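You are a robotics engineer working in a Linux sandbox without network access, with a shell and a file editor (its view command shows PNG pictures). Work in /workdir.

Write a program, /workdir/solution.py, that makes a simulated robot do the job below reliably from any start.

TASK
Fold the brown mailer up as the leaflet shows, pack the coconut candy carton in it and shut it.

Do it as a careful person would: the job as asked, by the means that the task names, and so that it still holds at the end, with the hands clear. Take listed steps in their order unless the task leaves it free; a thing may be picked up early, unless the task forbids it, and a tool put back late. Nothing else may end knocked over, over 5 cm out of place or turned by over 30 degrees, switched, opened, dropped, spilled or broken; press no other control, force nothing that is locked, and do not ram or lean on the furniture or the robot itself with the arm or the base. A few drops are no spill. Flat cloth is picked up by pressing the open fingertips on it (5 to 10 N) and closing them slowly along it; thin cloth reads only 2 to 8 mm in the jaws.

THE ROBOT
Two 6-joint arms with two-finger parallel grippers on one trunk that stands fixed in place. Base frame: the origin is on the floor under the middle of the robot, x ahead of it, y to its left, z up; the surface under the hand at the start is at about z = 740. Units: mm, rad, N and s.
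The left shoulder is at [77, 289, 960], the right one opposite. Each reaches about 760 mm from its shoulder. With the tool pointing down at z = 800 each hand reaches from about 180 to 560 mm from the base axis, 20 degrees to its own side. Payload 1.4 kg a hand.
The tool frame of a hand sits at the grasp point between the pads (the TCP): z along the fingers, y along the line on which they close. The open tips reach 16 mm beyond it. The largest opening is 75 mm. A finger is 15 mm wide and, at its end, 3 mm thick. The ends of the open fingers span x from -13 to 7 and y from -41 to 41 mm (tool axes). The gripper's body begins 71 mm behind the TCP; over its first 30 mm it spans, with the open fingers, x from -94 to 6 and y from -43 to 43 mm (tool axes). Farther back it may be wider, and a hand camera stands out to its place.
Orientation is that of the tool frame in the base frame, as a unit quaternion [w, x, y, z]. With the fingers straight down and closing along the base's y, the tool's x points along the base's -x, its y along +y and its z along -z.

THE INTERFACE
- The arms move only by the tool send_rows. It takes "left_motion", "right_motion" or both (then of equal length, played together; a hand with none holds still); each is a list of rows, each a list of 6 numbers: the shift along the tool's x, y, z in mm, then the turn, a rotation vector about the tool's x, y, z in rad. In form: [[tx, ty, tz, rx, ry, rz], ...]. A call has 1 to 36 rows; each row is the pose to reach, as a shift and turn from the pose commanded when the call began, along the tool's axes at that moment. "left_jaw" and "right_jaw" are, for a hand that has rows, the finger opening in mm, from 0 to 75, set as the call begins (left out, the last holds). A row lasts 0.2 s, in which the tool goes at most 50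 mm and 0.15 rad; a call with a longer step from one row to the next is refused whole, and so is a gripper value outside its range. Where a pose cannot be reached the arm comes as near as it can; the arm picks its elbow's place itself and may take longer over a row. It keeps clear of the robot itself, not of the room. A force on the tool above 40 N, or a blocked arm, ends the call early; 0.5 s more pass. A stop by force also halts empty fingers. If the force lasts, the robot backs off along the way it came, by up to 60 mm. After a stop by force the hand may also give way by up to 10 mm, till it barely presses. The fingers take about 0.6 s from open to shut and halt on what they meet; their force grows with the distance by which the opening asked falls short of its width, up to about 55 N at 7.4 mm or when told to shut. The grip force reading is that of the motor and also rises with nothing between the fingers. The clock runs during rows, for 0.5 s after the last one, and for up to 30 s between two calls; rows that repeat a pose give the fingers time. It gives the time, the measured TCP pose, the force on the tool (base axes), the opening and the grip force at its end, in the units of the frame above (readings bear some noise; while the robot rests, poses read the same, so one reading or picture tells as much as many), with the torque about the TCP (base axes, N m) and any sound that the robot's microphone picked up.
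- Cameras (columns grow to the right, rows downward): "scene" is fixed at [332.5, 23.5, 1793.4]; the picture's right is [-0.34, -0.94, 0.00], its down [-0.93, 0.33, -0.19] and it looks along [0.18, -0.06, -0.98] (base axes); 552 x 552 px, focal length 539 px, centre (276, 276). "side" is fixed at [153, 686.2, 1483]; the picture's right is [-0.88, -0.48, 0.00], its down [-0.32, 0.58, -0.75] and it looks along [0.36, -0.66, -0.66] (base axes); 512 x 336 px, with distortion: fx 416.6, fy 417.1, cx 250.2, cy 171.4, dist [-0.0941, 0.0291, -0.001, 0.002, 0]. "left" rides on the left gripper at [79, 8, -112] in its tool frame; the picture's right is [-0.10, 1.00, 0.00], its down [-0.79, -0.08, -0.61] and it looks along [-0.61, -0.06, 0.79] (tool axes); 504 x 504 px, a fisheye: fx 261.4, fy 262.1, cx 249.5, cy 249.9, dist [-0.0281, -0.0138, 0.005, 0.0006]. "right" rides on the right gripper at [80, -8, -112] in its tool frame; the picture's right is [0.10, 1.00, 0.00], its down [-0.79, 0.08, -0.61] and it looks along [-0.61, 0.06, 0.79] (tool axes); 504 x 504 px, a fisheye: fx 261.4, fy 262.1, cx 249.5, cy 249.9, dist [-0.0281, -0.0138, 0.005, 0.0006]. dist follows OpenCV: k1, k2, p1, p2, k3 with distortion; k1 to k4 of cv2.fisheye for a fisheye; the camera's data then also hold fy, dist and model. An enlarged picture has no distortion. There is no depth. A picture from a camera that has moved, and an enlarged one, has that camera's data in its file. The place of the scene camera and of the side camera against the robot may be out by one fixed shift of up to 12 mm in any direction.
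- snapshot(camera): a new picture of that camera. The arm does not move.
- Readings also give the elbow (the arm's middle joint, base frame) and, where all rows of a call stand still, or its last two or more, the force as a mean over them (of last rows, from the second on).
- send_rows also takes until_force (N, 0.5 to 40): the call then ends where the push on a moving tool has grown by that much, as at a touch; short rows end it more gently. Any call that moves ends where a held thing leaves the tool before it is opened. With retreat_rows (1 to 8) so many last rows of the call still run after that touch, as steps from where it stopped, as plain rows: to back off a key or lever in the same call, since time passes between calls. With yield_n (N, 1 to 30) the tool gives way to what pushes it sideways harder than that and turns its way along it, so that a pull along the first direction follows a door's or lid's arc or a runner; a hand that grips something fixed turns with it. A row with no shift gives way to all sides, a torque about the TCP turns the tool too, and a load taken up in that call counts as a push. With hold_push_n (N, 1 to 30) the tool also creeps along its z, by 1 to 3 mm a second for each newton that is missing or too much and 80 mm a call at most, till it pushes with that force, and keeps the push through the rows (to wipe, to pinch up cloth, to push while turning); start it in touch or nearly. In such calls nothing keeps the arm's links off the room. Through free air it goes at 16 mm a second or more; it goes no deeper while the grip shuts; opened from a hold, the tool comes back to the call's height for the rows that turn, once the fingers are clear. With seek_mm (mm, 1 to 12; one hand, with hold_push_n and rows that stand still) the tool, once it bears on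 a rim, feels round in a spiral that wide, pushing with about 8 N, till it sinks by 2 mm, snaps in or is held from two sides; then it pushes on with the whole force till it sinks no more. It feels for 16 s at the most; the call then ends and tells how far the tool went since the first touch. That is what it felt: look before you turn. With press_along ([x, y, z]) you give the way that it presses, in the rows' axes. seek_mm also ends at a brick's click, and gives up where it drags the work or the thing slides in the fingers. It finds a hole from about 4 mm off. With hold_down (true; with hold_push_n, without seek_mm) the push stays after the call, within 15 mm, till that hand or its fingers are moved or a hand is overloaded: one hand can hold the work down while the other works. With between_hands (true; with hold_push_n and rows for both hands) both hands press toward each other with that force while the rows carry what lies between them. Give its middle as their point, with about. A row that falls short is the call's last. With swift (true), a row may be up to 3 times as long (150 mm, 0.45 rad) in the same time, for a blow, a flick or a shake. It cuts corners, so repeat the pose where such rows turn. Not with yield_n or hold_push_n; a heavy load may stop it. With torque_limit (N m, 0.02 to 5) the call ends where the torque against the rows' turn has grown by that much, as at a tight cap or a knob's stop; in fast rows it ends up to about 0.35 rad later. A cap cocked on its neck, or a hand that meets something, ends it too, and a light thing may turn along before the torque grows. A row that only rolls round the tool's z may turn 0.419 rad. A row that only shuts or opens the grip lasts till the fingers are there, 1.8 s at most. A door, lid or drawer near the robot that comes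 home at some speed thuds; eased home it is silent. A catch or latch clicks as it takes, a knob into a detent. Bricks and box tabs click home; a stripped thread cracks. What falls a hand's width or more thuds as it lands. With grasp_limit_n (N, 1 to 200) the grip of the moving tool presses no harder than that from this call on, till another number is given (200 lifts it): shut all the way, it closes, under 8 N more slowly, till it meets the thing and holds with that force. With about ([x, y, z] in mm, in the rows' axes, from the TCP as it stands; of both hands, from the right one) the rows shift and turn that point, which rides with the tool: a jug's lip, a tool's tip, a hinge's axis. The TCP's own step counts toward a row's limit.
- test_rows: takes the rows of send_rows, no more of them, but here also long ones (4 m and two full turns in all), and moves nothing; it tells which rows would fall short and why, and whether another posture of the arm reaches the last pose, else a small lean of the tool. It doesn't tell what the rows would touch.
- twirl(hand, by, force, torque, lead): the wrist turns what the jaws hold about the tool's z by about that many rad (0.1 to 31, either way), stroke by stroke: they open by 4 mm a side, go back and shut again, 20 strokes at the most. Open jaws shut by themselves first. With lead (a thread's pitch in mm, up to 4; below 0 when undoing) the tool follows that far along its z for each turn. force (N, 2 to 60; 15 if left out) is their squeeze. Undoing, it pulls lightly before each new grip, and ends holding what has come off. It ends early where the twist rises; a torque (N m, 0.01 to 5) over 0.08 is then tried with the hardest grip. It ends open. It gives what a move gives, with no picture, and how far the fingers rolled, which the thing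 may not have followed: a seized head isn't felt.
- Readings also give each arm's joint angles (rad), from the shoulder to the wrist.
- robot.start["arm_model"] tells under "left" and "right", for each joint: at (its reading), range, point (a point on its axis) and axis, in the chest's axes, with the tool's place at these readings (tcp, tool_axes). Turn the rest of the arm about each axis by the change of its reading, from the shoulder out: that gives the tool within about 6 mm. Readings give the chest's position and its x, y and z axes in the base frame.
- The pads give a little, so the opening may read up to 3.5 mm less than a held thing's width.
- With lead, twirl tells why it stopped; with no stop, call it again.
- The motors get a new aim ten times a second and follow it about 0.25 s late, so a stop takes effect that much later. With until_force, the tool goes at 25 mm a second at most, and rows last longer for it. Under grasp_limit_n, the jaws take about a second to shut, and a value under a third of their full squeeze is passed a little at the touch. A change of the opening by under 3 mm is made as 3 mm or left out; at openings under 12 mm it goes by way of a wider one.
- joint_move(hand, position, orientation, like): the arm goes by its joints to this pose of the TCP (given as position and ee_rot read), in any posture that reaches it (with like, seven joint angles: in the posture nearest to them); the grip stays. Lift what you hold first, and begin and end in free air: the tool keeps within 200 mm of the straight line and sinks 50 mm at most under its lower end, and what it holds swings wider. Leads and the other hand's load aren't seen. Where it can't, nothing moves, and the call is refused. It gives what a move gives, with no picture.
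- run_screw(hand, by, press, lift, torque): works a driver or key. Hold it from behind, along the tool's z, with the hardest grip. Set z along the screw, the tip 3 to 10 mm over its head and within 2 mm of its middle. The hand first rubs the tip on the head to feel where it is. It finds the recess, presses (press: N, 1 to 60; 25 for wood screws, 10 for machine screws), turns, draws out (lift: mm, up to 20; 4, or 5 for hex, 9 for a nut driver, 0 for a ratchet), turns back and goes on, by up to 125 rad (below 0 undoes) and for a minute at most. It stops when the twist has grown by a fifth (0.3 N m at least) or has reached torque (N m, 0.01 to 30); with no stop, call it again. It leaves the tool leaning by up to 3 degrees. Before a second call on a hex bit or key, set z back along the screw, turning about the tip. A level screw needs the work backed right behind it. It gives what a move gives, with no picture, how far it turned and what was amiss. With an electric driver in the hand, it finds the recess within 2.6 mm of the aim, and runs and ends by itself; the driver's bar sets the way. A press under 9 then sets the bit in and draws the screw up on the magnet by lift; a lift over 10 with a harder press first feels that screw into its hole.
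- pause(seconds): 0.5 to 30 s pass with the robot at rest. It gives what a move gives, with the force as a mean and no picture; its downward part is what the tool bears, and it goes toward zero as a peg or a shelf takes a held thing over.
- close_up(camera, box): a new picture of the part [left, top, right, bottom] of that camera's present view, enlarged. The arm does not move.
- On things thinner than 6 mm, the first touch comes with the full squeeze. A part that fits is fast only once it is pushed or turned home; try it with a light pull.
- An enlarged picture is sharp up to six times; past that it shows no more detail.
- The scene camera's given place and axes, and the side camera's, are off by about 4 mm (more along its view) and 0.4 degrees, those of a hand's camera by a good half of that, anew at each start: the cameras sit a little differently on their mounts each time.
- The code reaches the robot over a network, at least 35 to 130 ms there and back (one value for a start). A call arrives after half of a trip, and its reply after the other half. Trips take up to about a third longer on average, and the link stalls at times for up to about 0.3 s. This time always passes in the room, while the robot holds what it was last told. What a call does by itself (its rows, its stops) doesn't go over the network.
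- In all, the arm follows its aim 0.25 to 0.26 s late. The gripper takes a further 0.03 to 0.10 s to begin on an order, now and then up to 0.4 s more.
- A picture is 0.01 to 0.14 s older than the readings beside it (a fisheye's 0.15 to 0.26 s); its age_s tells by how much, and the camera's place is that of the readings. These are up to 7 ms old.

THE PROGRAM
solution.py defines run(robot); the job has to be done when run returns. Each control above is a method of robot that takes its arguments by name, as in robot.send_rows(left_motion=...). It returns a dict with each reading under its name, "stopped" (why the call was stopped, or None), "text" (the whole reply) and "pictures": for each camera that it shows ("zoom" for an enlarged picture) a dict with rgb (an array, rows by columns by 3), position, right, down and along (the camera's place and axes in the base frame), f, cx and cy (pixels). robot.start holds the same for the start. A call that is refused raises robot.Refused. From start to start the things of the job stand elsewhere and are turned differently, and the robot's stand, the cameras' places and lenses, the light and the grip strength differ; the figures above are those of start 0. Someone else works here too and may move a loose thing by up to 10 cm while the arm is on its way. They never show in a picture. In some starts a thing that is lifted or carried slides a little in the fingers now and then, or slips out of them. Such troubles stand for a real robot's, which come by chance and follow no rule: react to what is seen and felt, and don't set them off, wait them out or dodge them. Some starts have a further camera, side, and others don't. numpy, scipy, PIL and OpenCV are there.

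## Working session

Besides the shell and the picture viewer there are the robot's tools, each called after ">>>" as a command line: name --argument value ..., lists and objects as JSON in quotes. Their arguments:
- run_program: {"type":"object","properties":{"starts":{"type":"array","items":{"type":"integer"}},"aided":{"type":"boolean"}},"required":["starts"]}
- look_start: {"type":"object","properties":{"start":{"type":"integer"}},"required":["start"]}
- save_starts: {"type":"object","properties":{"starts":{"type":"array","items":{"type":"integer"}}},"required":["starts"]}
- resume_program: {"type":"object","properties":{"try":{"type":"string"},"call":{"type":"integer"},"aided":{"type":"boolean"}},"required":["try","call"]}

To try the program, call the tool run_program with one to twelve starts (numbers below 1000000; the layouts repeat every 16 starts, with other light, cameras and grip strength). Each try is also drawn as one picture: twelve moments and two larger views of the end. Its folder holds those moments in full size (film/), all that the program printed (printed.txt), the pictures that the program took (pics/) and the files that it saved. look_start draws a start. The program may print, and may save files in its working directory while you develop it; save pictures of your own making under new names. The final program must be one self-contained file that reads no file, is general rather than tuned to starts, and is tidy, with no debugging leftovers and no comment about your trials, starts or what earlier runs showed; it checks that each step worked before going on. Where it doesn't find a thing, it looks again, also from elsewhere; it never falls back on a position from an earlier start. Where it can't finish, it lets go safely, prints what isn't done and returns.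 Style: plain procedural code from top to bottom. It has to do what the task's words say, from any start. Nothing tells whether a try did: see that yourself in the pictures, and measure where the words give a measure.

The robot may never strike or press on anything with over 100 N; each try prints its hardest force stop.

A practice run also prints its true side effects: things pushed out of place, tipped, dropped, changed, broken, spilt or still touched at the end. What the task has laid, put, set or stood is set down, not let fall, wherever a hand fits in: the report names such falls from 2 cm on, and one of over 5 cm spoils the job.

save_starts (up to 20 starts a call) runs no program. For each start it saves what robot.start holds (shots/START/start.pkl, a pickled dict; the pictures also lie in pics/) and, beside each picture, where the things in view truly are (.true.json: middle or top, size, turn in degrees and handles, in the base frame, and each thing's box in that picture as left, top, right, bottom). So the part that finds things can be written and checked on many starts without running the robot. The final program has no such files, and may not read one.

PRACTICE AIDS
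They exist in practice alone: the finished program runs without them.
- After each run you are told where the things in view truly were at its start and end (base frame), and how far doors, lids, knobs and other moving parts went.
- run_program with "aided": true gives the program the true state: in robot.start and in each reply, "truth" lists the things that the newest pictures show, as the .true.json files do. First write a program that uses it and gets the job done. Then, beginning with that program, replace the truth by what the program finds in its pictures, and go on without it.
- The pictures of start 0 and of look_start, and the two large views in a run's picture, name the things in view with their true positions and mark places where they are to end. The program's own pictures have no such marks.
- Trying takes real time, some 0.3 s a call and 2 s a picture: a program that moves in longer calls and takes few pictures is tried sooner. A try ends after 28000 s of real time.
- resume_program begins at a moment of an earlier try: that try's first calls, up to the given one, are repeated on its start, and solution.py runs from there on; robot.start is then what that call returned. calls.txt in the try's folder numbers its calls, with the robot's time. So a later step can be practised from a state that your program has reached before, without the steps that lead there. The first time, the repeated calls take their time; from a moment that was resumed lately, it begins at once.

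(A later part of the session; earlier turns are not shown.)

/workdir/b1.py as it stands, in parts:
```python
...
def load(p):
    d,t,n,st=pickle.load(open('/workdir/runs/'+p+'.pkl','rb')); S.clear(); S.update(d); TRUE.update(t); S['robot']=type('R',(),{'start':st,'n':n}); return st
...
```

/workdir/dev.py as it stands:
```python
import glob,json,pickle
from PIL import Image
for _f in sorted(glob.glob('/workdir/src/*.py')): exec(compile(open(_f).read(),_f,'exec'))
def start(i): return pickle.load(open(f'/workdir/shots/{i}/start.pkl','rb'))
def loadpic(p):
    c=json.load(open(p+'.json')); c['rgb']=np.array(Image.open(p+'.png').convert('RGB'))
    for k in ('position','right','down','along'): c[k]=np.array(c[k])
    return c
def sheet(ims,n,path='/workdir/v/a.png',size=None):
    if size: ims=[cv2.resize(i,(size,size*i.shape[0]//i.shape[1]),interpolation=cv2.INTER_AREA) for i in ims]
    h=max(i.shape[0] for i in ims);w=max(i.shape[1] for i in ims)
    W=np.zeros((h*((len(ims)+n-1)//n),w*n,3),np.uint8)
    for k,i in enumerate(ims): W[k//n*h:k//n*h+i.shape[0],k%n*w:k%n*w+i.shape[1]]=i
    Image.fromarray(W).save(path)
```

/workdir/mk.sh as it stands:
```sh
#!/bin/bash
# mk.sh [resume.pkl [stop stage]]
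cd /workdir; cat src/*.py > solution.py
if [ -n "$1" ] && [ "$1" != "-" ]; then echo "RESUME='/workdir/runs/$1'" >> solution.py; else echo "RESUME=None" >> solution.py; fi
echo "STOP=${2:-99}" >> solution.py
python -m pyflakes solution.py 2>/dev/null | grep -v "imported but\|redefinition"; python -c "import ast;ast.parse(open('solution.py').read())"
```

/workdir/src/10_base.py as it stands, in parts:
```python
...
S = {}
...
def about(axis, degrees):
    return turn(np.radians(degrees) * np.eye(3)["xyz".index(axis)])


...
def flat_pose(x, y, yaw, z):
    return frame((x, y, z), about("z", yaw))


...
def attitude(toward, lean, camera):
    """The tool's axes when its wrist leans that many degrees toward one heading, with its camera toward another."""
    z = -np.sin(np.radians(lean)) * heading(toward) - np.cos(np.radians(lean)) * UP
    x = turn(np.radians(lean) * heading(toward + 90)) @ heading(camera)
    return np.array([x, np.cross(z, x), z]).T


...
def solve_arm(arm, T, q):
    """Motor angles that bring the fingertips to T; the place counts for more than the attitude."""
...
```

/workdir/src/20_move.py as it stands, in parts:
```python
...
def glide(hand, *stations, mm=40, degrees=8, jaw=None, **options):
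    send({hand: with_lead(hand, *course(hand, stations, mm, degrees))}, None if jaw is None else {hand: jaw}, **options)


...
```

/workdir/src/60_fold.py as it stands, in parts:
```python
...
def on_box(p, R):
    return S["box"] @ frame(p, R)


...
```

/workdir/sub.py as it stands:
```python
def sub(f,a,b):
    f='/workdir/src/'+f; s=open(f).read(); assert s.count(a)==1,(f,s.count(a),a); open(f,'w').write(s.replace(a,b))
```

```bash
cd /workdir && cat src/65_walls.py src/70_shut.py src/80_run.py
```

```text
# ---------------------------------------------------------------- the walls

def require(worked, what):
    if not worked:
        raise Failed(what)


def loosen_front():
    """Crease the front wall till it stays well off the table: first a little, with a hard push on its edge, then further."""
    inspect("right")
    centre_blank()
    hold, creased = on_box((-25, -5, 4), attitude(105, 38, 190)), False
    glide("left", raised(hold, 130), raised(hold, 36), jaw=0)
    press_on("left", hold, 23)
    see_mailer("right")
    if apart(on_box((-25, -5, 4), np.eye(3)), hold)[0] > 15:
        raise Stopped("the blank has left its place")
    for lean in PRY_LEANS * 4:
        if S["folds"]["front"] >= 18:
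            break
        if creased or S["folds"]["front"] > 8:
            pry_front(15, 7, 51)
            creased = False
        else:
            creased = pry_front(lean, 17 if lean < 12 else 16, 21)
        inspect("right", *["front"] * (not creased))
    let_up("left", 130)
    require(S["folds"]["front"] >= 18, "the front wall would not come off the table")


def seesaw():
    """Pressing the front wall flat lifts the far end of the blank, so that the left fingers get under it."""
    low, steep, front = attitude(90, 60, 180), attitude(-90, 15, 180), S["folds"]["front"]

    def on_front(degrees, above=4):
        return on_box(carry(swung("front", degrees), (-25, -101, above)), steep)

    glide("left", on_box((-25, 330, 120), low), on_box((-25, 310, 70), low), on_box((-25, 310, 22), low), jaw=0)
    glide("right", raised(on_front(front, 20), 30), on_front(front, 20), jaw=0)
    settle("right", 2)
    glide("right", *[on_front(a) for a in np.linspace(front, 0, 4)], (on_front(0), -5 * UP), mm=8)
    note("seesaw", "right")
    glide("left", on_box((-25, 258, 20), low))
    settle("left", 2)
    glide("right", *[on_front(a) for a in np.linspace(0, front, 4)], on_front(front, 30), mm=10)


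def fold_back():
    """Lever the back wall over by the lid, then crease it hard with a push on the wall itself."""
    inspect("right", "back")
    centre_blank()
    if S["folds"]["back"] < 45:
        seesaw()
    hold, low = on_box((-25, -30, 4), attitude(-90, 46, 180)), attitude(90, 65, 180)
    glide("right", raised(hold, 45), jaw=0)
    press_on("right", hold, 20)
    if S["folds"]["back"] < 45:
        push_over("left", "back", (-25, 258), lambda a: np.interp(a, [60, 120], [60, 45]), 6, 122)
        glide("left", on_box((-50, 290, 195), attitude(100, 50, 175)))
    inspect("left", "back", out=300, high=190)
    if S["folds"]["back"] >= 45:
        wall = swung("back", S["folds"]["back"])
        glide("left", on_box(carry(wall, (-25, 200, -70)), low), on_box(carry(wall, (-25, 108, -18)), low), jaw=0)
        settle("left", 2)
        push_over("left", "back", (-25, 108), lambda a: np.interp(a, [80, 148], [65, 25]), S["folds"]["back"] - 8, 148)
        glide("left", on_box((-60, 200, 150), low))
        inspect("left", "back")
    let_up("right", 45)
    glide("right", on_box((-25, -140, 70), attitude(-90, 58, 180)))
    require(S["folds"]["back"] > 76, "the back wall would not stay up")


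def fold_front():
    inspect("right", "front")
    centre_blank()
    hold, low, high = on_box((-32, 12, 4), attitude(180, 8, 180)), attitude(-90, 58, 180), attitude(95, 15, 175)
    glide("left", on_box((-118, 140, 190), high), on_box((-115, -15, 190), high), raised(hold, 130), raised(hold, 25), jaw=0)
    press_on("left", hold, 12)
    see_mailer("right")
    if apart(on_box((-32, 12, 4), np.eye(3)), hold)[0] > 10:
        raise Stopped("the blank has left its place")
    first = S["folds"]["front"] - 12
    glide("right", on_box((-25, -150, 60), low), on_box((-25, -135, 16), low), on_box(carry(swung("front", first), (-25, -107, -3)), low), jaw=0)
    settle("right", 2)
    push_over("right", "front", (-25, -107), lambda a: np.interp(a, [40, 90], [58, 68]), first, 148)
    glide("right", raised(aim("right"), 10), on_box((-25, -150, 90), attitude(-90, 50, 180)))
    let_up("left", 85)
    inspect("right", "front")
    if S["folds"]["front"] < 76:
        raise Stopped("the front wall would not stay up")
    for hand in HANDS:
        S["folds"].update({hand + " front ear": -11, hand + " back ear": -8})


def hold_with(hand, y=0):
    """Take the front wall with that hand, and hold the mailer down before the robot with its lid to the far side."""
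    goal = flat_pose(440, y, -90, S["table"])
    if S["holder"] != hand:
        let_go()
        grip_front(hand)
    elif apart(S["box"], goal)[0] < 15 and apart(S["box"], goal)[1] < 0.07:
        return
    move_box(hand, goal)
    settle(hand, 1.5)
    glide(hand, (aim(hand), -10 * UP))
    inspect(OTHER[hand])


def hold_at(y):
    """Make sure that the mailer stands at its place, that far to the left."""
    goal = flat_pose(440, y, -90, S["table"])
    if apart(S["box"], goal)[0] > 20 or apart(S["box"], goal)[1] > 0.09:
        hold_with(S["holder"] or "right", y)


def fold_ears(hand):
    hold_with(OTHER[hand])
    for wall, last in (("back", 155), ("front", 150)):
        name = f"{hand} {wall} ear"
        for more in (0, 3, 6):
            if S["folds"][name] < 82:
                fold_ear(hand, wall, last + more)
                inspect(hand, name)
        require(S["folds"][name] >= 82, f"the {name} would not stay in")


def stand_side(hand):
    hold_with(OTHER[hand])
    inspect(hand, f"{hand} front ear", f"{hand} back ear", hand + " outer")
    if S["folds"][hand + " outer"] < 35:
        fold_ears(hand)
        raise_side(hand)
        inspect(hand, hand + " outer")
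        require(S["folds"][hand + " outer"] >= 35, f"the {hand} side wall would not come up")


def lock_side(hand):
    """Roll the inner wall into the mailer and press its tabs into the slots, where they click."""
    hold_with(OTHER[hand])
    rolled = {hand + " outer": 89.5, hand + " top": 93.6, hand + " inner": 85.7}
    if S["folds"]["back"] < 83:
        stand_lid(hand)
        inspect(hand)
    S["clicks"] = 0
    caught = roll_side(hand)
    S["folds"].update(rolled)
    inspect(hand, hand + " outer")
    if not caught or S["folds"][hand + " outer"] < 80:
        inspect(hand, *rolled)
        raise Failed(f"the {hand} inner wall would not roll in")
    S["folds"].update(rolled)
    for _ in range(3):
        seat_side(hand)
        if S["clicks"]:
            break
    fixed = dict(rolled, **{hand + " front ear": 89.5, hand + " back ear": 89.5})
    if S["locked"]:
        fixed.update(front=90.5, back=90)
    S["folds"].update(fixed)
    inspect(hand, hand + " outer")
    require(S["folds"][hand + " outer"] >= 80, f"the {hand} inner wall would not lock")
    S["folds"].update(fixed)
    S["locked"] |= set(fixed)


# ---------------------------------------------------------------- the lid

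def fold_tuck():
    """Grip the tuck and bend the lid back under it; no further than needed, since its spring will keep the lid shut."""
    hold_with("left")
    z = -heading(48)

    def station(lid, tuck, out=0, force=0):
        T = panel_poses(S["box"], dict(S["folds"], lid=lid, tuck=tuck))["tuck"]
        pull = box_push(force * swung("lid", lid)[:3, 2])
        return T @ frame((50, 255, BOARD / 2) - out * z, np.array([heading(-42), UP, z]).T), pull

    lid, tuck = max(S["folds"]["lid"], -3), S["folds"]["tuck"] + 4
    glide("right", station(lid, tuck + 18, 90), station(lid, tuck + 8, 50), jaw=50)
    settle("right", 2)
    glide("right", station(lid, tuck), mm=15)
    settle("right", 1.5)
    glide("right", *[station(lid, tuck)] * 4, jaw=0)
    note("gripped %.1f" % S["reply"]["right_finger_gap"], "right")
    if S["reply"]["right_finger_gap"] < 1:
        raise Stopped("the tuck is not in the fingers")
    work("right", *[station(-40 * s ** 1.6, tuck + (114 - tuck) * s, 0, -3.5 * s) for s in np.linspace(0, 1, 18)[1:]])
    note("folded", "right")
    rest(3)
    note("held", "right")
    work("right", *[station(a, 68 - a) for a in np.linspace(-40, 0, 6)[1:]], station(8, 60, 0, 2))
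    note("back", "right")
    rest(1)
    glide("right", station(-5, 67))
    glide("right", *[station(-5, 67)] * 3, station(-5, 64, 60), jaw=30)
    inspect("right", "tuck")
    require(S["folds"]["tuck"] > 52, "the tuck would not stay folded")


def fold_wing(hand):
    """Sweep the wing round with the front finger till the rear one is behind the lid, then pinch the wing onto the lid."""
    hold_with(OTHER[hand])

    def station(lid, x, y, fx=0, fy=0, gap=66, slant=12):
        """The front finger's tip that far from the wing's crease, outward and backward."""
        R, p = sided(hand, -slant, 72, -slant), carry(swung("lid", lid), on_side(hand, 82 + x, 168, BOARD / 2 - y))
        return on_box(p + R[:, 1] * np.sign(R[1, 1]) * gap / 2, R), box_push(on_side(hand, fx, fy, 0))

    # The slanted finger first bears on the wing's edge, which folds the wing and leaves the lid where it is.
    lid, wing = S["folds"]["lid"], S["folds"][hand + " wing"]
    sweep = {0: (lid, 37, 15, 0, 0, 66, 45), 12: (3, 37, 4, -3.5, -3, 66, 45), 25: (6, 33, -7, -3.5, -3, 66, 45),
             38: (6, 28, -16, -3.5, -3, 66, 45), 50: (6, 21, -24, -3.5, -3, 66, 42), 70: (4, 12, -30, -4, -2, 66, 27),
             90: (0, 2, -31, -4.5, -0.5, 66, 12)}
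    sweep = [v for angle, v in sweep.items() if angle > min(wing, 80) - 14]
    _, x, y, _, _, _, slant = sweep[0]
    glide(hand, raised(station(lid, x + 80, y, slant=slant)[0], 30), station(lid, x + 45, y + 12, slant=slant),
          station(lid, x + 6, y + 10, slant=slant), jaw=66)
    settle(hand, 2)
    work(hand, *[station(*v) for v in sweep])
    note("half", hand)
    work(hand, station(-10, -8, -25, -4, 0.5), station(-15, -18, -21, -4, 1.5), station(-17, -28, -18, -3.5, 2))
    note("round", hand)
    glide(hand, *[station(-12, -30, -17, -3.5, 1, 32)] * 3, jaw=32)
    note("narrow", hand)
    glide(hand, *[station(-10, -31, -8, -3, 0, 9)] * 4, jaw=9)
    note("pinched %.1f %.1f" % (S["reply"][hand + "_finger_gap"], S["reply"][hand + "_grip_force"]), hand)
    rest(2.5)
    T = station(-10, -31, -8, gap=9)[0]
    glide(hand, T, T, T, shifted(T, hand, 30, -15, 10), shifted(T, hand, 100, -25, 30), jaw=75)
    inspect(hand, hand + " wing")
    require(S["folds"][hand + " wing"] > 87, f"the {hand} wing would not stay folded")


def hold_side(hand):
    def station(z, force=0):
        return on_box(on_side(hand, 87, -10, z), sided(hand, 0, 60, 0)), -force * UP

    glide(hand, shifted(station(95)[0], hand, 50, -10, 15), station(76), jaw=56)
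    settle(hand, 1.2)
    glide(hand, station(66), station(66, 18), mm=4)


def at_lid(lid, along, gap, off=0, inward=0, closing=0, pitch=None):
    """The right hand's rear finger lies on the lid, that far along it; the front one can bear on the tuck."""
    T = swung("lid", lid)
    R = about("x", pitch or max(4, 0.72 * lid)) @ attitude(0, np.interp(lid, [0, 50], [48, 25]), 0)
    p = carry(T, (5, 117 + along, -off)) - R[:, 1] * np.sign(R[1, 1]) * gap / 2
    return on_box(p, R), box_push(closing * T[:3, 2] - inward * T[:3, 1])


def lower_lid():
    """Bring the lid down with the tuck pressed inward, till the tuck is behind the front wall."""
    lid = S["folds"]["lid"]
    along = 99 - 0.17 * max(lid, 0)
    glide("right", shifted(at_lid(lid, 160, 46, 5)[0], "right", 120, -30, 0), at_lid(lid, 160, 46, 5), at_lid(lid, 142, 46, 5), jaw=46)
    settle("right", 1.5)
    work("right", at_lid(lid, 120, 46, 5), at_lid(lid, 108, 46, 3, 4), at_lid(lid, along, 46, 2, 4.5), mm=5)
    note("engaged", "right")
    glide("right", *[at_lid(lid + 3, along, 38, 0, 4.5)] * 2, jaw=38)
    for part in ([12, 20, 30, 40, 50], [57, 63, 67, 71]):
        work("right", *[at_lid(max(a, lid + 3), 99 - 0.17 * a, 36, 0, 4.5, 1.5) for a in part], mm=15)
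        note("lid %d" % part[-1], "right")
        if about_crease("lid", felt("right"))[1] < part[-1] - 5:
            raise Stopped("the lid is caught on its way down")
    work("right", at_lid(72, 87, 36, 0, 2, 4, 38), at_lid(73, 87, 36, 0, 0, 5, 24), at_lid(74, 87, 36, 0, 0, 5, 10))
    note("rolled", "right")


def shut_lid():
    """The left hand holds the mailer by a side wall while the right one lowers the lid; then the lid is pressed home."""
    if S["folds"]["lid"] < 62:
        hold_at(-35)
        let_go()
        inspect("left", "tuck")
        hold_side("left")
        inspect("right")
        checkpoint("held")
        lower_lid()
        T = aim("left")
        glide("left", T, shifted(T, "left", 25, 0, 15), shifted(T, "left", 90, 0, 60))
    else:
        glide("right", at_lid(62, 78, 56, 40, pitch=8), jaw=56)
    glide("right", *[at_lid(lid, 78, 56, 0, 0, force, 6) for lid, force in ((78, 6), (90, 7), (90, 14))], jaw=56, mm=8)
    note("pressed", "right")
    rest(6)
    T = aim("right")
    glide("right", T, raised(T, 70))
    seen = []
    for hand in HANDS[::-1]:
        S["folds"].update(lid=88, tuck=91)
        inspect(hand, "lid", "tuck")
        seen.append(S["folds"]["lid"])
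    S["folds"]["lid"] = min(seen)
    require(min(seen) > 86, "the lid would not stay shut")


# ---------------------------------------------------------------- the job

def put_down():
    """Take a carton that is still in the fingers back to where it was picked up."""
    if S["way back"] and holds_carton():
        carry_carton(*S["way back"][::-1])
    S["way back"] = []


def back_out(hand):
    T = aim(hand)
    glide(hand, T, T, T, jaw=min(75, S["reply"][hand + "_finger_gap"] + 25), grasp_limit_n=200)
    T = T @ frame((0, 0, -70))
    glide(hand, T, mm=20)
    glide(hand, raised(T, max(0, S["table"] + 190 - T[2, 3])), mm=20)


def clear_hands():
    """Take both hands off the work, from wherever they are, and park them at the sides."""
    order, S["holder"] = sorted(HANDS, key=lambda h: h == S["holder"]), None
    for action, *args in [(put_down,)] + [(back_out, h) for h in order] + [(step_aside, h) for h in order]:
        try:
            action(*args)
        except (Failed, S["robot"].Refused):
            continue
    for hand in order:
        jump(hand, aside(hand))


def attempt(step, *args):
    """Do a step, and do it again while it fails; after a step that was cut short, begin with free hands and a new look."""
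    reason = None
    for _ in range(4):
        try:
            if isinstance(reason, (Stopped, S["robot"].Refused)):
                clear_hands()
                if S["folds"]["front"] > 8:
                    for hand in HANDS:
                        inspect(hand, out=300, high=190)
            return step(*args)
        except (Failed, S["robot"].Refused) as why:
            reason = why
            note("RETRY", type(why).__name__, why)
    raise Failed(reason)


def job():
    for hand in HANDS:
        jump(hand, aside(hand))
    attempt(calibrate, 6)
    attempt(park_carton)
    attempt(place_blank)
    attempt(calibrate, 10)
    attempt(loosen_front)
    attempt(fold_back)
    attempt(fold_front)
    attempt(fold_ears, "right")
    attempt(fold_ears, "left")
    attempt(stand_side, "left")
    attempt(stand_side, "right")
    attempt(lock_side, "right")
    attempt(lock_side, "left")
    attempt(pack_carton)
    attempt(fold_tuck)
    attempt(fold_wing, "right")
    attempt(fold_wing, "left")
    attempt(shut_lid)


def begin(robot):
    S.update({"robot": robot, "reply": robot.start, "arm": {h: make_arm(robot.start, h) for h in HANDS},
              "sent": {}, "aim": {}, "lead": {}, "trim": {}, "push": {}, "adrift": set(), "clicks": 0,
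              "table": 740.0, "scene": np.eye(4), "blanks": [], "views": {h: [] for h in HANDS}, "tips": {},
              "folds": dict.fromkeys(PANELS, 0.0), "locked": set(), "holder": None, "carton": None, "way back": []})
    for hand in HANDS:
        take_stock(hand, angles(hand))


def run(robot):
    begin(robot)
    try:
        job()
        step_aside(*HANDS)
        print("done: the mailer is folded, packed and shut")
    except (Failed, robot.Refused) as why:
        print("not done, the mailer is not packed and shut:", why)
        try:
            clear_hands()
        except robot.Refused:
            print("the hands could not be parked")
```

```bash
cd /workdir && cat src/90_dev.py src/55_place.py src/50_carton.py
```

```text
import pickle, time
np.set_printoptions(suppress=True, precision=1, linewidth=170)
TNAMES={'front wall':'front','back wall':'back','lid':'lid','tuck flap':'tuck','lid tuck':'tuck'}
for _h in HANDS: TNAMES.update({_h+' front ear':_h+' front ear',_h+' back ear':_h+' back ear',_h+' outer wall':_h+' outer',_h+' wall top':_h+' top',_h+' inner wall':_h+' inner',_h+' lid wing':_h+' wing'})
TRUE={'folds':{}}
class Counting:
    def __init__(s,robot,n=0): s.r=robot; s.n=n; s.start=robot.start; s.Refused=robot.Refused; s.read(robot.start)
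    def read(s,r):
        for t in r.get('truth',[]):
            if 'now' in t and t['name'].startswith('brown mailer'):
                k=t['name'][13:]; TRUE['folds'][TNAMES.get(k,'tuck' if 'tuck' in k else k)]=t['now']
            elif t['name']=='brown mailer': TRUE['box']=t
            elif t['name']=='coconut candy carton': TRUE['carton']=t
    def __getattr__(s,k):
        def f(**a):
            s.n+=1; r=getattr(s.r,k)(**a); s.read(r)
            w=[l for l in r['text'].split('\n') if 'sound' in l.lower() or 'click' in l or 'thud' in l]
            if w: log('   HEARD',s.n,w)
            return r
        return f
PRY_LEANS=(9,15)
_begin,_attempt,_jump,_job=begin,attempt,jump,job
DEV={'k':0}
def begin(robot):
    global PRY_LEANS
    st=None
    for f in sorted(__import__('glob').glob(RESUME)) if RESUME else []:
        d=pickle.load(open(f,'rb'))
        if abs(d[0]['reply']['time']-robot.start['time'])<3 and np.allclose(d[3]['pictures']['scene']['position'],[d[3]['pictures']['scene']['position']]) and np.allclose(d[0]['reply']['left_position']+d[0]['reply']['right_position'],list(robot.start['left_position'])+list(robot.start['right_position']),atol=2): st=d
    if RESUME:
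        d,t,n,s0=st; S.update(d); S.setdefault('clicks',0); TRUE.update(t); S['robot']=Counting(robot,n); S['robot'].start=s0; S['reply']=robot.start; return
    _begin(Counting(robot)); S['stage']=0
    if int(robot.start['pictures']['scene']['f']*10)%2: PRY_LEANS=(15,9)
def jump(h,q):
    if not (RESUME and DEV['k']==0): _jump(h,q)
def attempt(step,*args):
    DEV['k']+=1; k=DEV['k']
    if S['stage']>=k: return
    if k>STOP: raise Failed('stopped')
    log('## %d %s %s'%(k,step.__name__,args))
    try: _attempt(step,*args)
    except Failed as e:
        log('FAILED',e,S['robot'].n,TRUE.get('carton'),TRUE['folds']); raise
    if step is calibrate: set_gauge()
    S['stage']=k; checkpoint('s%d'%k)
    if step is shut_lid: log('END',TRUE.get('carton'),TRUE['folds'])
def checkpoint(name):
    pickle.dump(({k:v for k,v in S.items() if k not in('robot','fit')},TRUE,S['robot'].n,S['robot'].start),open(name+'.pkl','wb')); log('== %s call %d t %.0f'%(name,S['robot'].n,S['reply']['time']))
def _tool(z, x):
    z = np.array(z, float); z /= np.linalg.norm(z); x = np.array(x, float); x -= z * (x @ z); x /= np.linalg.norm(x)
    return np.array([x, np.cross(z, x), z]).T
def _at(p, R, y=0):
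    return S["box"] @ frame(p, R) @ frame((0, -y, 0))
def true_box():
    t = TRUE['box']; return TRUE.get('gauge',np.eye(4))@flat_pose(t["centre"][0], t["centre"][1], t["yaw"], 740)
SEEN={}
def note(tag,*rest):
    if len(rest)!=1 or rest[0] not in HANDS: log(tag,*rest); return
    h=rest[0]; t=TRUE.get('box'); ch={k:round(v) for k,v in TRUE['folds'].items() if abs(v-SEEN.get(k,0))>0.9}; SEEN.update(ch)
    short=lambda k:k.replace('right ','R').replace('left ','L').replace('front ear','fe').replace('back ear','be')
    b='%d,%d,%d %d'%(*t['centre'],t['yaw'])+(' tilt %d'%t['tilt'] if t['tilt'] else '') if t else ''
    if b==SEEN.get('box'): b=''
    else: SEEN['box']=b
    log(tag,h[0],'%.0f,%.0f,%.1f'%tuple(tip_on_box(h)),'F%.0f,%.0f,%.0f'%tuple(np.array(S["reply"][h+"_wrist_force"])@S["box"][:3,:3]),' '.join(f'{short(k)}={v}' for k,v in ch.items()),b)
def zoom(p=(0, 0, 30), mm=180, cam="scene"):
    c = S["robot"].start["pictures"][cam]
    P = carry(S["box"], p); u, v = project(c, camera_pose(c), P); r = mm * c["f"] / np.linalg.norm(P - c["position"])
    H, W = c["rgb"].shape[:2]
    return S["robot"].close_up(camera=cam, box=[int(max(0, u - r)), int(max(0, v - r)), int(min(W, u + r)), int(min(H, v + r))])["pictures"]["zoom"]
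def _lean(az,t):
    a,t=np.radians(az),np.radians(t);return np.array((-np.cos(a)*np.sin(t),-np.sin(a)*np.sin(t),-np.cos(t)))
def log(*a):
    with open('log.txt','a') as f: print(*a,file=f)
def set_gauge():
    if 'box' in TRUE:
        TRUE.pop('gauge',None); TRUE['gauge']=S['box']@inverse(true_box()); log('gauge',(S['box']-TRUE['gauge']@inverse(TRUE['gauge'])@inverse(TRUE['gauge'])@S['box'])[:3,3],round(yaw_of(TRUE['gauge']),1))
def record(hand,pics,worked,loose,box,folds,fit):
    short=lambda k:k.replace('right ','R').replace('left ','L').replace('front ear','fe').replace('back ear','be')
    d=dict(pics={k:{a:b for a,b in p.items() if a not in('edges','green')} for k,p in zip((hand,'scene'),pics)},box=S['box'],folds=dict(S['folds']),worked=worked,loose=loose,table=S['table'],est=(box,folds,fit))
    if 'box' in TRUE:
        d.update(true_box=true_box(),true_folds=dict(TRUE['folds']),carton=TRUE.get('carton')); e=inverse(true_box())@box
        t='err %.1f %.1f %.1f '%(e[0,3],e[1,3],yaw_of(e))+' '.join('%s %.0f/%.0f'%(short(n),folds[n],TRUE['folds'].get(n,0)) for n in loose if n in worked or abs(folds[n]-TRUE['folds'].get(n,0))>4)
    else: t='%.0f,%.0f %.0f '%(box[0,3],box[1,3],yaw_of(box))+' '.join('%s %.0f'%(short(n),folds[n]) for n in loose if n in worked or abs(folds[n]-S['folds'][n])>4)
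    pickle.dump(d,open('look%03d.pkl'%S['robot'].n,'wb')); note('look%d %.2f [%s]'%(S['robot'].n,fit,t),hand)


# ---------------------------------------------------------------- laying the blank where both hands can work on it

BLANK_MIDDLE = np.array([0, 70, BOARD])
ON_BOARD = cv2.erode((CHART >= 0).astype(np.uint8), np.ones((21, 21))) > 0


def easy_pose(hand, p, lean=22, roll=-80):
    """A pose with the fingertips at p and the wrist leaning toward the arm's own shoulder."""
    toward = toward_shoulder(hand, p)
    return frame(p, attitude(toward, lean, toward + SIDE[hand] * roll))


def blank_goal():
    return flat_pose(np.clip(S["edge"] + 85, 410, 450), 0, 0, S["table"])


def stroke(hand, spots, share, twist):
    """From where to where a pressed fingertip goes to take the blank that share of its way; it follows only by half."""
    start, end = carry(S["box"], BLANK_MIDDLE), carry(blank_goal(), BLANK_MIDDLE)
    for spot in spots:
        here = carry(S["box"], spot)
        move = start + (end - start) * share + about("z", twist * share) @ (here - start) - here
        track = spot + np.linspace(-0.5, 0.8, 12)[:, None] * (move @ S["box"][:3, :3] @ about("z", twist * share / 2))
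        ends = np.array([here - 0.5 * move, here + 1.5 * move])
        if (ON_BOARD[tuple(np.clip(track[:, :2] + 300, 0, 599).astype(int).T)].all() and ends[:, 0].min() > max(S["edge"] + 12, 270)
                and all(posture(hand, easy_pose(hand, p)) is not None for p in ends)):
            return ends
    return None


def plan_strokes():
    """Strokes of both hands, which also turn the blank; while it lies too far off for that, a stroke of one."""
    start, end = carry(S["box"], BLANK_MIDDLE), carry(blank_goal(), BLANK_MIDDLE)
    spots, twist = FACES[::4, 1:] + BOARD / 2 * UP, np.clip(wrap(-yaw_of(S["box"])), -40, 40)
    for share in (1, 0.75, 0.55, 0.4) if np.linalg.norm(end - start) < 90 else ():
        outward = {h: SIDE[h] * (carry(S["box"], spots) - start)[:, 1] for h in HANDS}
        ways = {h: stroke(h, spots[np.argsort(-outward[h])[:np.sum(outward[h] > 50)]], share, twist) for h in HANDS}
        if all(w is not None for w in ways.values()) and (ways["left"] - ways["right"])[:, 1].min() > 220:
            return ways
    hand = "left" if start[1] > 0 else "right"
    for share in (1, 0.75, 0.55, 0.4, 0.25):
        way = stroke(hand, sorted(spots, key=lambda p: np.linalg.norm(p - (0, 40, 0)))[:20], share, 0)
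        if way is not None:
            return {hand: way}
    raise Failed("the blank lies out of reach")


def slide_blank():
    ways = plan_strokes()
    poses = {h: [easy_pose(h, p) for p in np.linspace(*w, 14)] for h, w in ways.items()}
    drags = {h: 3 * (w[-1] - w[0]) / (np.linalg.norm(w[-1] - w[0]) + 1) for h, w in ways.items()}
    swing(0, **{h: posture(h, raised(p[0], 45), 20) for h, p in poses.items()})
    glide_both({h: [raised(p[0], 20), raised(p[0], 6)] for h, p in poses.items()})
    glide_both({h: [raised(p[0], 3), p[0], (p[0], -5 * UP)] + [(T, drags[h] - 5 * UP) for T in p + p[-1:] * 2]
                + [p[-1], raised(p[-1], 45)] for h, p in poses.items()})


def place_blank():
    """Lay the blank before the robot, with its lid to the left."""
    for _ in range(14):
        step_aside(*HANDS)
        survey()
        see_mailer("left")
        if abs(wrap(yaw_of(S["box"]))) < 5 and apart(S["box"], blank_goal())[0] < 14:
            return
        slide_blank()
    raise Failed("the blank would not slide into place")


def centre_blank():
    """Draw a blank that is already partly folded back to its place, should it have left it."""
    R = attitude(-110, 35, 180)
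    for _ in range(5):
        here, move = carry(S["box"], (0, 0, 4)), (blank_goal() - S["box"])[:3, 3]
        if np.linalg.norm(move) < 35:
            return
        move *= min(1, 50 / np.linalg.norm(move))
        start, end, drag = frame(here - 0.5 * move, R), frame(here + 1.5 * move, R), 3 * move / np.linalg.norm(move) - 5 * UP
        step_aside("left")
        glide("right", raised(start, 120), jaw=0)
        press_on("right", start, 5)
        glide("right", (start, drag), (end, drag), end, raised(end, 120), mm=12)
        S["box"] = frame(S["box"][:3, 3] + move, S["box"][:3, :3])
        inspect("right")


# ---------------------------------------------------------------- the carton

CARTON_WEIGHT = 1.5 * UP


def search_carton():
    """Find the carton anywhere on the table: with the scene camera, else with the hands' cameras from high up."""
    step_aside(*HANDS)
    carton = find_carton(look("scene"), (480, -80), 430)
    for hand, x, y in (("right", 380, -330), ("right", 400, -120), ("right", 520, -150), ("left", 500, 120), ("left", 380, 250)):
        if carton is not None:
            break
        swing(**{hand: posture(hand, easy_pose(hand, np.array([x, y, S["table"] + 270]), 30, 0))})
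        carton = find_carton(look(hand), (480, -80), 430)
        step_aside(hand)
    if carton is None:
        raise Failed("the carton was not found")
    return carton


def grasp_of(carton, leans):
    """A grip across the carton that the right hand can reach: its pose against the carton, and that of the first touch."""
    for skew in (0, 12, -12):
        for lean in leans:
            for end in sorted((0, 180), key=lambda e: abs(wrap(yaw_of(carton) + e + 160))):
                held, first = (flat_pose(0, 0, end, 15) @ frame(R=attitude(a, lean, a)) for a in (0, skew))
                if all(posture("right", raised(carton @ first, z)) is not None for z in (0, 90)):
                    return held, first
    return None


def drag_carton(carton):
    """Draw a carton that lies too far off toward the right shoulder, with the fingertips pressed on its top."""
    way = heading(toward_shoulder("right", carton[:3, 3]))
    p = carry(carton, (25 * np.sign(way @ carton[:3, 0]), 0, CARTON[2]))
    for elbow, hand, lean in [(e, h, a) for e in (55, 45, 35) for h in HANDS[::-1] for a in (35, 45, 55, 62)]:
        if all(posture(hand, easy_pose(hand, p + z * UP, lean, 90), elbow) is not None for z in (0, 35)):
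            swing(75, **{hand: posture(hand, easy_pose(hand, p + 60 * way + 110 * UP, lean, 90), 20)})
            seen = find_carton(look(hand), carton[:2, 3], 190)
            note("drag", elbow, hand, lean, carton[:3, 3], None if seen is None else seen[:3, 3])
            if seen is not None and apart(seen, carton)[0] < 20:
                p += seen[:3, 3] - carton[:3, 3]
                T, end = easy_pose(hand, p, lean, 90), easy_pose(hand, p + 100 * way, lean, 90)
                glide(hand, raised(T, 35), jaw=0)
                press_on(hand, T, 6.5)
                note("pressed", tip(hand)[:3, 3] - p, S["reply"][hand + "_wrist_force"])
                glide(hand, (T, 3 * way - 6.5 * UP), (end, 3 * way - 6.5 * UP), end, raised(end, 130), mm=8)
            return
    raise Failed("the carton lies out of reach")


def holds_carton():
    return CARTON[1] - 6 < S["reply"]["right_finger_gap"] < CARTON[1] + 7


def grip_carton(T):
    """Come down round the carton and grip it gently; tells whether it is in the fingers."""
    glide("right", raised(T, 35))
    settle("right", 1.5)
    glide("right", T, mm=12)
    settle("right", 2)
    glide("right", *[T] * 6, jaw=0, grasp_limit_n=10)
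    note("gripped %.1f" % S["reply"]["right_finger_gap"], "right")
    return holds_carton()


def release_carton(jaw=75):
    T = aim("right")
    glide("right", T, T, T, jaw=jaw, grasp_limit_n=200)
    glide("right", raised(T, 90), mm=20)
    S["way back"] = []


def pick_carton(leans):
    """Grip the carton, looking for it anew unless it is where it was last seen. Gives the fingertips' pose against it."""
    for _ in range(10):
        carton = search_carton() if S["carton"] is None else S["carton"]
        S["carton"] = None
        if in_mailer(carton):
            return None
        grasp = grasp_of(carton, leans)
        if grasp is None:
            drag_carton(carton)
            continue
        swing(75, right=posture("right", raised(carton @ grasp[1], 90)))
        settle("right", 2)
        seen = find_carton(look("right"), carton[:2, 3], 190)
        note("carton", None if seen is None else seen[:3, 3], carry(TRUE["gauge"], TRUE["carton"]["centre"]) if "carton" in TRUE else "")
        if seen is None:
            continue
        seen = seen @ flat_pose(0, 0, 180 * (seen[:3, 0] @ carton[:3, 0] < 0), 0)
        if apart(seen, carton)[0] > 15 or apart(seen, carton)[1] > 0.15:
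            S["carton"] = seen
        elif grip_carton(seen @ grasp[1]):
            S["way back"] = [aim("right")]
            return grasp[0]
        else:
            release_carton()
    raise Failed("the carton could not be picked up")


def carry_carton(*poses):
    """Carry the carton through these fingertip poses."""
    glide("right", *[(T, CARTON_WEIGHT) for T in poses], mm=20, degrees=5)
    S["way back"] += poses
    if not holds_carton():
        S["way back"] = []
        raise Stopped("the carton slipped out of the fingers")


def park_carton():
    """Put the carton down at the right, out of the way of the folding."""
    spot = flat_pose(np.clip(S["edge"] + 110, 350, 445), -430, 0, S["table"])
    grasp = pick_carton((0, 15, 30, 40, 48))
    start, goal = aim("right"), spot @ frame((0, 0, 15), about("z", 180 - yaw_of(grasp)) @ grasp[:3, :3])
    via = frame((min(start[0, 3], goal[0, 3] + 60), start[1, 3], goal[2, 3]), blend(start, goal, 0.4)[:3, :3])
    carry_carton(raised(start, 18), raised(via, 18), raised(goal, 18))
    glide("right", raised(goal, -2), mm=5)
    release_carton()
    S["carton"] = spot


def in_mailer(carton):
    return "back" in S["locked"] and np.all(np.abs(carry(inverse(S["box"]), carton[:3, 3])[:2]) < (60, 45))


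def packing_pose(x, y, level):
    return S["box"] @ frame((x, y, 6), about("x", 7)) @ frame((0, 0, 15), level)


def lay_in(level):
    goal = packing_pose(0, 2, level)
    carry_carton(raised(goal, 10))
    settle("right", 2)
    glide("right", raised(goal, -2), mm=5)
    release_carton(63)
    glide("right", shifted(goal, "right", 100, -30, 110))


def pack_carton():
    """Lay the carton in the middle of the mailer, where the lid's wings and tuck pass it."""
    hold_at(0)
    let_go()
    grasp = pick_carton((33, 20, 42))
    if grasp is not None:
        start, level = aim("right"), about("z", -yaw_of(grasp)) @ grasp[:3, :3]
        wide = shifted(packing_pose(0, 2, level), "right", 250, -30, 0)
        carry_carton(raised(start, 15), frame(start[:3, 3] + (0, 60, 15), blend(start, wide, 0.3)[:3, :3]), raised(wide, 12))
        inspect("left")
        goal = packing_pose(0, 2, level)
        carry_carton(shifted(goal, "right", 200, -20, 72), shifted(goal, "right", 60, -15, 72), raised(goal, 68))
        settle("right", 2)
        lay_in(level)
    for _ in range(3):
        inspect("right")
        carton = find_carton(look_closer(S["box"][:3, 3], 200), S["box"][:2, 3], 120)
        if carton is None or not in_mailer(carton):
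            raise Stopped("the carton is not in the mailer")
        carton, level = inverse(S["box"]) @ carton, attitude(0, 33, 0)
        note("packed", carton[:3, 3], round(yaw_of(carton)))
        if abs(carton[0, 3]) < 13 and carton[1, 3] > -14 and abs(carton[1, 0]) < 0.2:
            return
        T = packing_pose(carton[0, 3], np.clip(carton[1, 3], -16, 8), level)
        glide("right", shifted(T, "right", 100, -30, 110), raised(T, 68), jaw=70)
        if grip_carton(T):
            lay_in(level)
        else:
            release_carton(63)
    raise Failed("the carton would not lie in the middle of the mailer")
```

```bash
cd /workdir && cat sub.py && cat > /tmp/t.py <<'E'
import sys; sys.path.insert(0,'/workdir')
from geo import *
import dev
for run in ('051_start10','057_start107','057_start110','057_start102'):
  d,t,n,st=pickle.load(open('/workdir/runs/%s/s4.pkl'%run,'rb')); S.update(d)
  for x in (410,450,480):
    S['box']=flat_pose(x,0,0,S['table']); out=[]
    for p,R in (((-25,330,120),attitude(90,60,180)),((-25,310,70),attitude(90,60,180)),((-25,310,22),attitude(90,60,180)),((-25,258,20),attitude(90,60,180)),((-40,325,110),attitude(100,50,180)),((-25,310,70),attitude(100,60,190)),((-25,310,22),attitude(100,60,190))):
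        T=on_box(p,R); q,m,tw=solve_arm(S['arm']['left'],T,np.radians([0,40,95,35,90,0])); out.append((round(m,1),round(tw,1),np.degrees(q).round().astype(int).tolist()))
    print(run,x); [print('   ',o) for o in out] if run=='051_start10' else print([o[:2] for o in out])
print(np.degrees(S['arm']['left']['range']))
E
python /tmp/t.py
```

```text
def sub(f,a,b):
    f='/workdir/src/'+f; s=open(f).read(); assert s.count(a)==1,(f,s.count(a),a); open(f,'w').write(s.replace(a,b))
051_start10 410
    (np.float64(0.1), np.float64(1.9), [-26, 50, 79, 85, 41, -41])
    (np.float64(0.0), np.float64(0.0), [-23, 56, 82, 76, 40, -40])
    (np.float64(0.0), np.float64(0.0), [-23, 62, 82, 70, 40, -40])
    (np.float64(0.0), np.float64(0.0), [-16, 57, 92, 56, 36, -29])
    (np.float64(0.0), np.float64(0.0), [-25, 35, 99, 63, 45, -32])
    (np.float64(0.0), np.float64(0.0), [-25, 49, 95, 62, 36, -28])
    (np.float64(0.0), np.float64(0.0), [-25, 56, 94, 55, 36, -28])
051_start10 450
    (np.float64(1.0), np.float64(4.2), [-23, 60, 61, 85, 40, -40])
    (np.float64(0.0), np.float64(0.0), [-21, 63, 67, 82, 39, -37])
    (np.float64(0.0), np.float64(0.0), [-21, 69, 67, 76, 39, -37])
    (np.float64(0.0), np.float64(0.0), [-14, 63, 78, 62, 35, -27])
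    (np.float64(0.0), np.float64(0.0), [-23, 42, 88, 66, 44, -29])
    (np.float64(0.0), np.float64(0.0), [-23, 54, 83, 64, 35, -24])
    (np.float64(0.0), np.float64(0.0), [-23, 61, 82, 58, 35, -24])
051_start10 480
    (np.float64(3.4), np.float64(5.9), [-22, 68, 46, 85, 39, -38])
    (np.float64(0.0), np.float64(1.2), [-20, 68, 56, 85, 38, -33])
    (np.float64(0.0), np.float64(0.0), [-20, 76, 52, 83, 38, -35])
    (np.float64(0.0), np.float64(0.0), [-13, 69, 66, 67, 35, -25])
    (np.float64(0.0), np.float64(0.0), [-21, 47, 78, 68, 44, -26])
    (np.float64(0.0), np.float64(0.0), [-21, 59, 72, 68, 34, -22])
    (np.float64(0.0), np.float64(0.0), [-21, 66, 72, 62, 34, -22])
057_start107 410
[(np.float64(0.1), np.float64(2.4)), (np.float64(0.0), np.float64(0.0)), (np.float64(0.0), np.float64(0.0)), (np.float64(0.0), np.float64(0.0)), (np.float64(0.0), np.float64(0.0)), (np.float64(0.0), np.float64(0.0)), (np.float64(0.0), np.float64(0.0))]
057_start107 450
[(np.float64(1.3), np.float64(4.6)), (np.float64(0.0), np.float64(0.0)), (np.float64(0.0), np.float64(0.0)), (np.float64(0.0), np.float64(0.0)), (np.float64(0.0), np.float64(0.0)), (np.float64(0.0), np.float64(0.0)), (np.float64(0.0), np.float64(0.0))]
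057_start107 480
[(np.float64(4.0), np.float64(6.3)), (np.float64(0.0), np.float64(1.7)), (np.float64(0.0), np.float64(0.0)), (np.float64(0.0), np.float64(0.0)), (np.float64(0.0), np.float64(0.0)), (np.float64(0.0), np.float64(0.0)), (np.float64(0.0), np.float64(0.0))]
057_start110 410
[(np.float64(0.1), np.float64(2.9)), (np.float64(0.1), np.float64(0.0)), (np.float64(0.0), np.float64(0.0)), (np.float64(0.0), np.float64(0.0)), (np.float64(0.0), np.float64(0.0)), (np.float64(0.0), np.float64(0.0)), (np.float64(0.0), np.float64(0.0))]
057_start110 450
[(np.float64(1.4), np.float64(5.0)), (np.float64(0.0), np.float64(0.0)), (np.float64(0.0), np.float64(0.0)), (np.float64(0.0), np.float64(0.0)), (np.float64(0.0), np.float64(0.0)), (np.float64(0.0), np.float64(0.0)), (np.float64(0.0), np.float64(0.0))]
057_start110 480
[(np.float64(4.1), np.float64(6.7)), (np.float64(17.6), np.float64(5.0)), (np.float64(0.0), np.float64(0.1)), (np.float64(0.0), np.float64(0.0)), (np.float64(0.0), np.float64(0.0)), (np.float64(0.0), np.float64(0.0)), (np.float64(0.0), np.float64(0.0))]
057_start102 410
[(np.float64(0.9), np.float64(4.5)), (np.float64(0.0), np.float64(0.0)), (np.float64(0.0), np.float64(0.0)), (np.float64(0.0), np.float64(0.0)), (np.float64(0.0), np.float64(0.0)), (np.float64(0.0), np.float64(0.0)), (np.float64(0.0), np.float64(0.0))]
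057_start102 450
[(np.float64(2.3), np.float64(6.4)), (np.float64(8.4), np.float64(2.3)), (np.float64(0.0), np.float64(0.0)), (np.float64(0.0), np.float64(0.0)), (np.float64(0.0), np.float64(0.0)), (np.float64(0.0), np.float64(0.0)), (np.float64(0.0), np.float64(0.0))]
057_start102 480
[(np.float64(3.7), np.float64(8.1)), (np.float64(0.1), np.float64(3.3)), (np.float64(13.4), np.float64(3.8)), (np.float64(0.0), np.float64(0.0)), (np.float64(0.0), np.float64(0.0)), (np.float64(0.0), np.float64(0.0)), (np.float64(0.0), np.float64(0.0))]
[[-148.  173.]
 [ -88.  118.]
 [   2.  175.]
 [ -88.   88.]
 [   2.  178.]
 [-118.  118.]]
```

```bash
cd /workdir && python - <<'E'
from sub import sub
sub('65_walls.py','''    glide("left", on_box((-25, 330, 120), low), on_box((-25, 310, 70), low), on_box((-25, 310, 22), low), jaw=0)
''','''    glide("left", *[on_box(p, about("z", 10) @ low) for p in ((-30, 322, 110), (-28, 310, 70), (-28, 310, 22))], jaw=0)
''')
E
./mk.sh; (python dry2.py > /tmp/d1.txt 2>&1 &); python dry2.py -far > /tmp/d2.txt 2>&1; sleep 5; cat /tmp/d1.txt; echo ======; cat /tmp/d2.txt
```

```text
## loosen_front [] 0
## fold_back [] 17
25 press_on:27<fold_back:58 2 {'right panel': (4, 'body', 'front')}
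26 press_on:29<fold_back:58 6 {'right panel': (-1, 'body', 'front')}
38 let_up:34<fold_back:70 7 {'right panel': (-1, 'body', 'front')}
## fold_front [] 39
## fold_ears ['right'] 50
## fold_ears ['left'] 66
## stand_side ['left'] 84
## stand_side ['right'] 93
97 grip_front:119<hold_with:102 3 {'left panel': (1, 'cam', 'left inner')}
98 grip_front:121<hold_with:102 4 {'left panel': (1, 'cam', 'left inner')}
100 hold_with:107<stand_side:130 2 {'left panel': (1, 'cam', 'left inner')}
## lock_side ['right'] 110
119 roll_side:200<lock_side:147 4 {'arms': (3, 'wrist', 'wrist')}
120 roll_side:202<lock_side:147 8 {'arms': (7, 'wrist', 'wrist')}
121 roll_side:206<lock_side:147 3 {'arms': (11, 'wrist', 'wrist')}
122 roll_side:207<lock_side:147 5 {'arms': (11, 'wrist', 'wrist')}
124 seat_side:216<lock_side:155 11 {'right panel': (3, 'body', 'right wing')}
125 seat_side:218<lock_side:155 8 {'right panel': (2, 'body', 'right wing')}
126 seat_side:220<lock_side:155 5 {'right panel': (2, 'body', 'right wing')}
127 seat_side:216<lock_side:155 3 {'right panel': (3, 'body', 'right wing')}
128 seat_side:218<lock_side:155 8 {'right panel': (2, 'body', 'right wing')}
129 seat_side:220<lock_side:155 5 {'right panel': (2, 'body', 'right wing')}
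130 seat_side:216<lock_side:155 3 {'right panel': (3, 'body', 'right wing')}
131 seat_side:218<lock_side:155 8 {'right panel': (2, 'body', 'right wing')}
132 seat_side:220<lock_side:155 5 {'right panel': (2, 'body', 'right wing')}
## lock_side ['left'] 133
134 let_go:227<hold_with:101 6 {'left panel': (1, 'cam', 'left inner')}
146 roll_side:200<lock_side:147 4 {'arms': (9, 'wrist', 'wrist')}
147 roll_side:202<lock_side:147 8 {'arms': (13, 'wrist', 'wrist')}
148 roll_side:206<lock_side:147 3 {'arms': (17, 'wrist', 'wrist')}
149 roll_side:207<lock_side:147 5 {'arms': (17, 'wrist', 'wrist')}
151 seat_side:216<lock_side:155 11 {'left panel': (3, 'body', 'left wing')}
152 seat_side:218<lock_side:155 8 {'left panel': (1, 'body', 'left wing')}
153 seat_side:220<lock_side:155 5 {'left panel': (1, 'body', 'left wing')}
154 seat_side:216<lock_side:155 3 {'left panel': (3, 'body', 'left wing')}
155 seat_side:218<lock_side:155 8 {'left panel': (1, 'body', 'left wing')}
156 seat_side:220<lock_side:155 5 {'left panel': (1, 'body', 'left wing')}
157 seat_side:216<lock_side:155 3 {'left panel': (3, 'body', 'left wing')}
158 seat_side:218<lock_side:155 8 {'left panel': (1, 'body', 'left wing')}
159 seat_side:220<lock_side:155 5 {'left panel': (1, 'body', 'left wing')}
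## pack_carton [] 160
170 carry_carton:106<lay_in:135 3 {'right panel': (2, 'wrist', 'tuck')}
171 lay_in:137<pack_carton:155 3 {'right panel': (2, 'wrist', 'tuck')}
172 release_carton:71<lay_in:138 3 {'right panel': (2, 'wrist', 'tuck')}
173 release_carton:72<lay_in:138 5 {'right panel': (3, 'wrist', 'tuck')}
178 grip_carton:62<pack_carton:167 3 {'right panel': (3, 'wrist', 'tuck')}
179 grip_carton:64<pack_carton:167 6 {'right panel': (3, 'wrist', 'tuck')}
180 carry_carton:106<lay_in:135 1 {'right panel': (2, 'wrist', 'tuck')}
181 lay_in:137<pack_carton:168 3 {'right panel': (2, 'wrist', 'tuck')}
182 release_carton:71<lay_in:138 3 {'right panel': (2, 'wrist', 'tuck')}
183 release_carton:72<lay_in:138 5 {'right panel': (3, 'wrist', 'tuck')}
## fold_tuck [] 185
## fold_wing ['right'] 199
## fold_wing ['left'] 206
## shut_lid [] 221
## step_aside ['left', 'right'] 241
======
## loosen_front [] 0
## fold_back [] 17
25 press_on:27<fold_back:58 2 {'right panel': (4, 'body', 'front')}
26 press_on:29<fold_back:58 6 {'right panel': (-1, 'body', 'front')}
38 let_up:34<fold_back:70 7 {'right panel': (-1, 'body', 'front')}
## fold_front [] 39
## fold_ears ['right'] 50
## fold_ears ['left'] 66
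## stand_side ['left'] 84
## stand_side ['right'] 93
97 grip_front:119<hold_with:102 3 {'left panel': (1, 'cam', 'left inner')}
98 grip_front:121<hold_with:102 4 {'left panel': (1, 'cam', 'left inner')}
100 hold_with:107<stand_side:130 2 {'left panel': (1, 'cam', 'left inner')}
## lock_side ['right'] 110
119 roll_side:200<lock_side:147 4 {'arms': (3, 'wrist', 'wrist')}
120 roll_side:202<lock_side:147 8 {'arms': (7, 'wrist', 'wrist')}
121 roll_side:206<lock_side:147 3 {'arms': (11, 'wrist', 'wrist')}
122 roll_side:207<lock_side:147 5 {'arms': (11, 'wrist', 'wrist')}
124 seat_side:216<lock_side:155 11 {'right panel': (3, 'body', 'right wing')}
125 seat_side:218<lock_side:155 8 {'right panel': (2, 'body', 'right wing')}
126 seat_side:220<lock_side:155 5 {'right panel': (2, 'body', 'right wing')}
127 seat_side:216<lock_side:155 3 {'right panel': (3, 'body', 'right wing')}
128 seat_side:218<lock_side:155 8 {'right panel': (2, 'body', 'right wing')}
129 seat_side:220<lock_side:155 5 {'right panel': (2, 'body', 'right wing')}
130 seat_side:216<lock_side:155 3 {'right panel': (3, 'body', 'right wing')}
131 seat_side:218<lock_side:155 8 {'right panel': (2, 'body', 'right wing')}
132 seat_side:220<lock_side:155 5 {'right panel': (2, 'body', 'right wing')}
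## lock_side ['left'] 133
134 let_go:227<hold_with:101 6 {'left panel': (1, 'cam', 'left inner')}
146 roll_side:200<lock_side:147 4 {'arms': (9, 'wrist', 'wrist')}
147 roll_side:202<lock_side:147 8 {'arms': (13, 'wrist', 'wrist')}
148 roll_side:206<lock_side:147 3 {'arms': (17, 'wrist', 'wrist')}
149 roll_side:207<lock_side:147 5 {'arms': (17, 'wrist', 'wrist')}
151 seat_side:216<lock_side:155 11 {'left panel': (3, 'body', 'left wing')}
152 seat_side:218<lock_side:155 8 {'left panel': (1, 'body', 'left wing')}
153 seat_side:220<lock_side:155 5 {'left panel': (1, 'body', 'left wing')}
154 seat_side:216<lock_side:155 3 {'left panel': (3, 'body', 'left wing')}
155 seat_side:218<lock_side:155 8 {'left panel': (1, 'body', 'left wing')}
156 seat_side:220<lock_side:155 5 {'left panel': (1, 'body', 'left wing')}
157 seat_side:216<lock_side:155 3 {'left panel': (3, 'body', 'left wing')}
158 seat_side:218<lock_side:155 8 {'left panel': (1, 'body', 'left wing')}
159 seat_side:220<lock_side:155 5 {'left panel': (1, 'body', 'left wing')}
## pack_carton [] 160
170 carry_carton:106<lay_in:135 3 {'right panel': (2, 'wrist', 'tuck')}
171 lay_in:137<pack_carton:155 3 {'right panel': (2, 'wrist', 'tuck')}
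172 release_carton:71<lay_in:138 3 {'right panel': (2, 'wrist', 'tuck')}
173 release_carton:72<lay_in:138 5 {'right panel': (3, 'wrist', 'tuck')}
178 grip_carton:62<pack_carton:167 3 {'right panel': (3, 'wrist', 'tuck')}
179 grip_carton:64<pack_carton:167 6 {'right panel': (3, 'wrist', 'tuck')}
180 carry_carton:106<lay_in:135 1 {'right panel': (2, 'wrist', 'tuck')}
181 lay_in:137<pack_carton:168 3 {'right panel': (2, 'wrist', 'tuck')}
182 release_carton:71<lay_in:138 3 {'right panel': (2, 'wrist', 'tuck')}
183 release_carton:72<lay_in:138 5 {'right panel': (3, 'wrist', 'tuck')}
## fold_tuck [] 185
## fold_wing ['right'] 199
## fold_wing ['left'] 206
## shut_lid [] 221
## step_aside ['left', 'right'] 241
```

```bash
cd /workdir && ./mk.sh '057_start*/s14.pkl' && ls runs | tail -8 && grep "== s1[1-4]" runs/057_*/log.txt
```

```text
054_start97
054_start99
055_start102
056_start102
057_start102
057_start107
057_start109
057_start110
runs/057_start102/log.txt:== s11 call 484 t 700
runs/057_start102/log.txt:== s12 call 516 t 748
runs/057_start102/log.txt:== s13 call 559 t 802
runs/057_start102/log.txt:== s14 call 593 t 844
runs/057_start107/log.txt:== s11 call 471 t 741
runs/057_start109/log.txt:== s11 call 480 t 758
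runs/057_start109/log.txt:== s12 call 510 t 806
runs/057_start109/log.txt:== s13 call 555 t 864
runs/057_start109/log.txt:== s14 call 590 t 908
runs/057_start110/log.txt:== s11 call 461 t 744
runs/057_start110/log.txt:== s12 call 493 t 794
runs/057_start110/log.txt:== s13 call 535 t 850
runs/057_start110/log.txt:== s14 call 572 t 897
```

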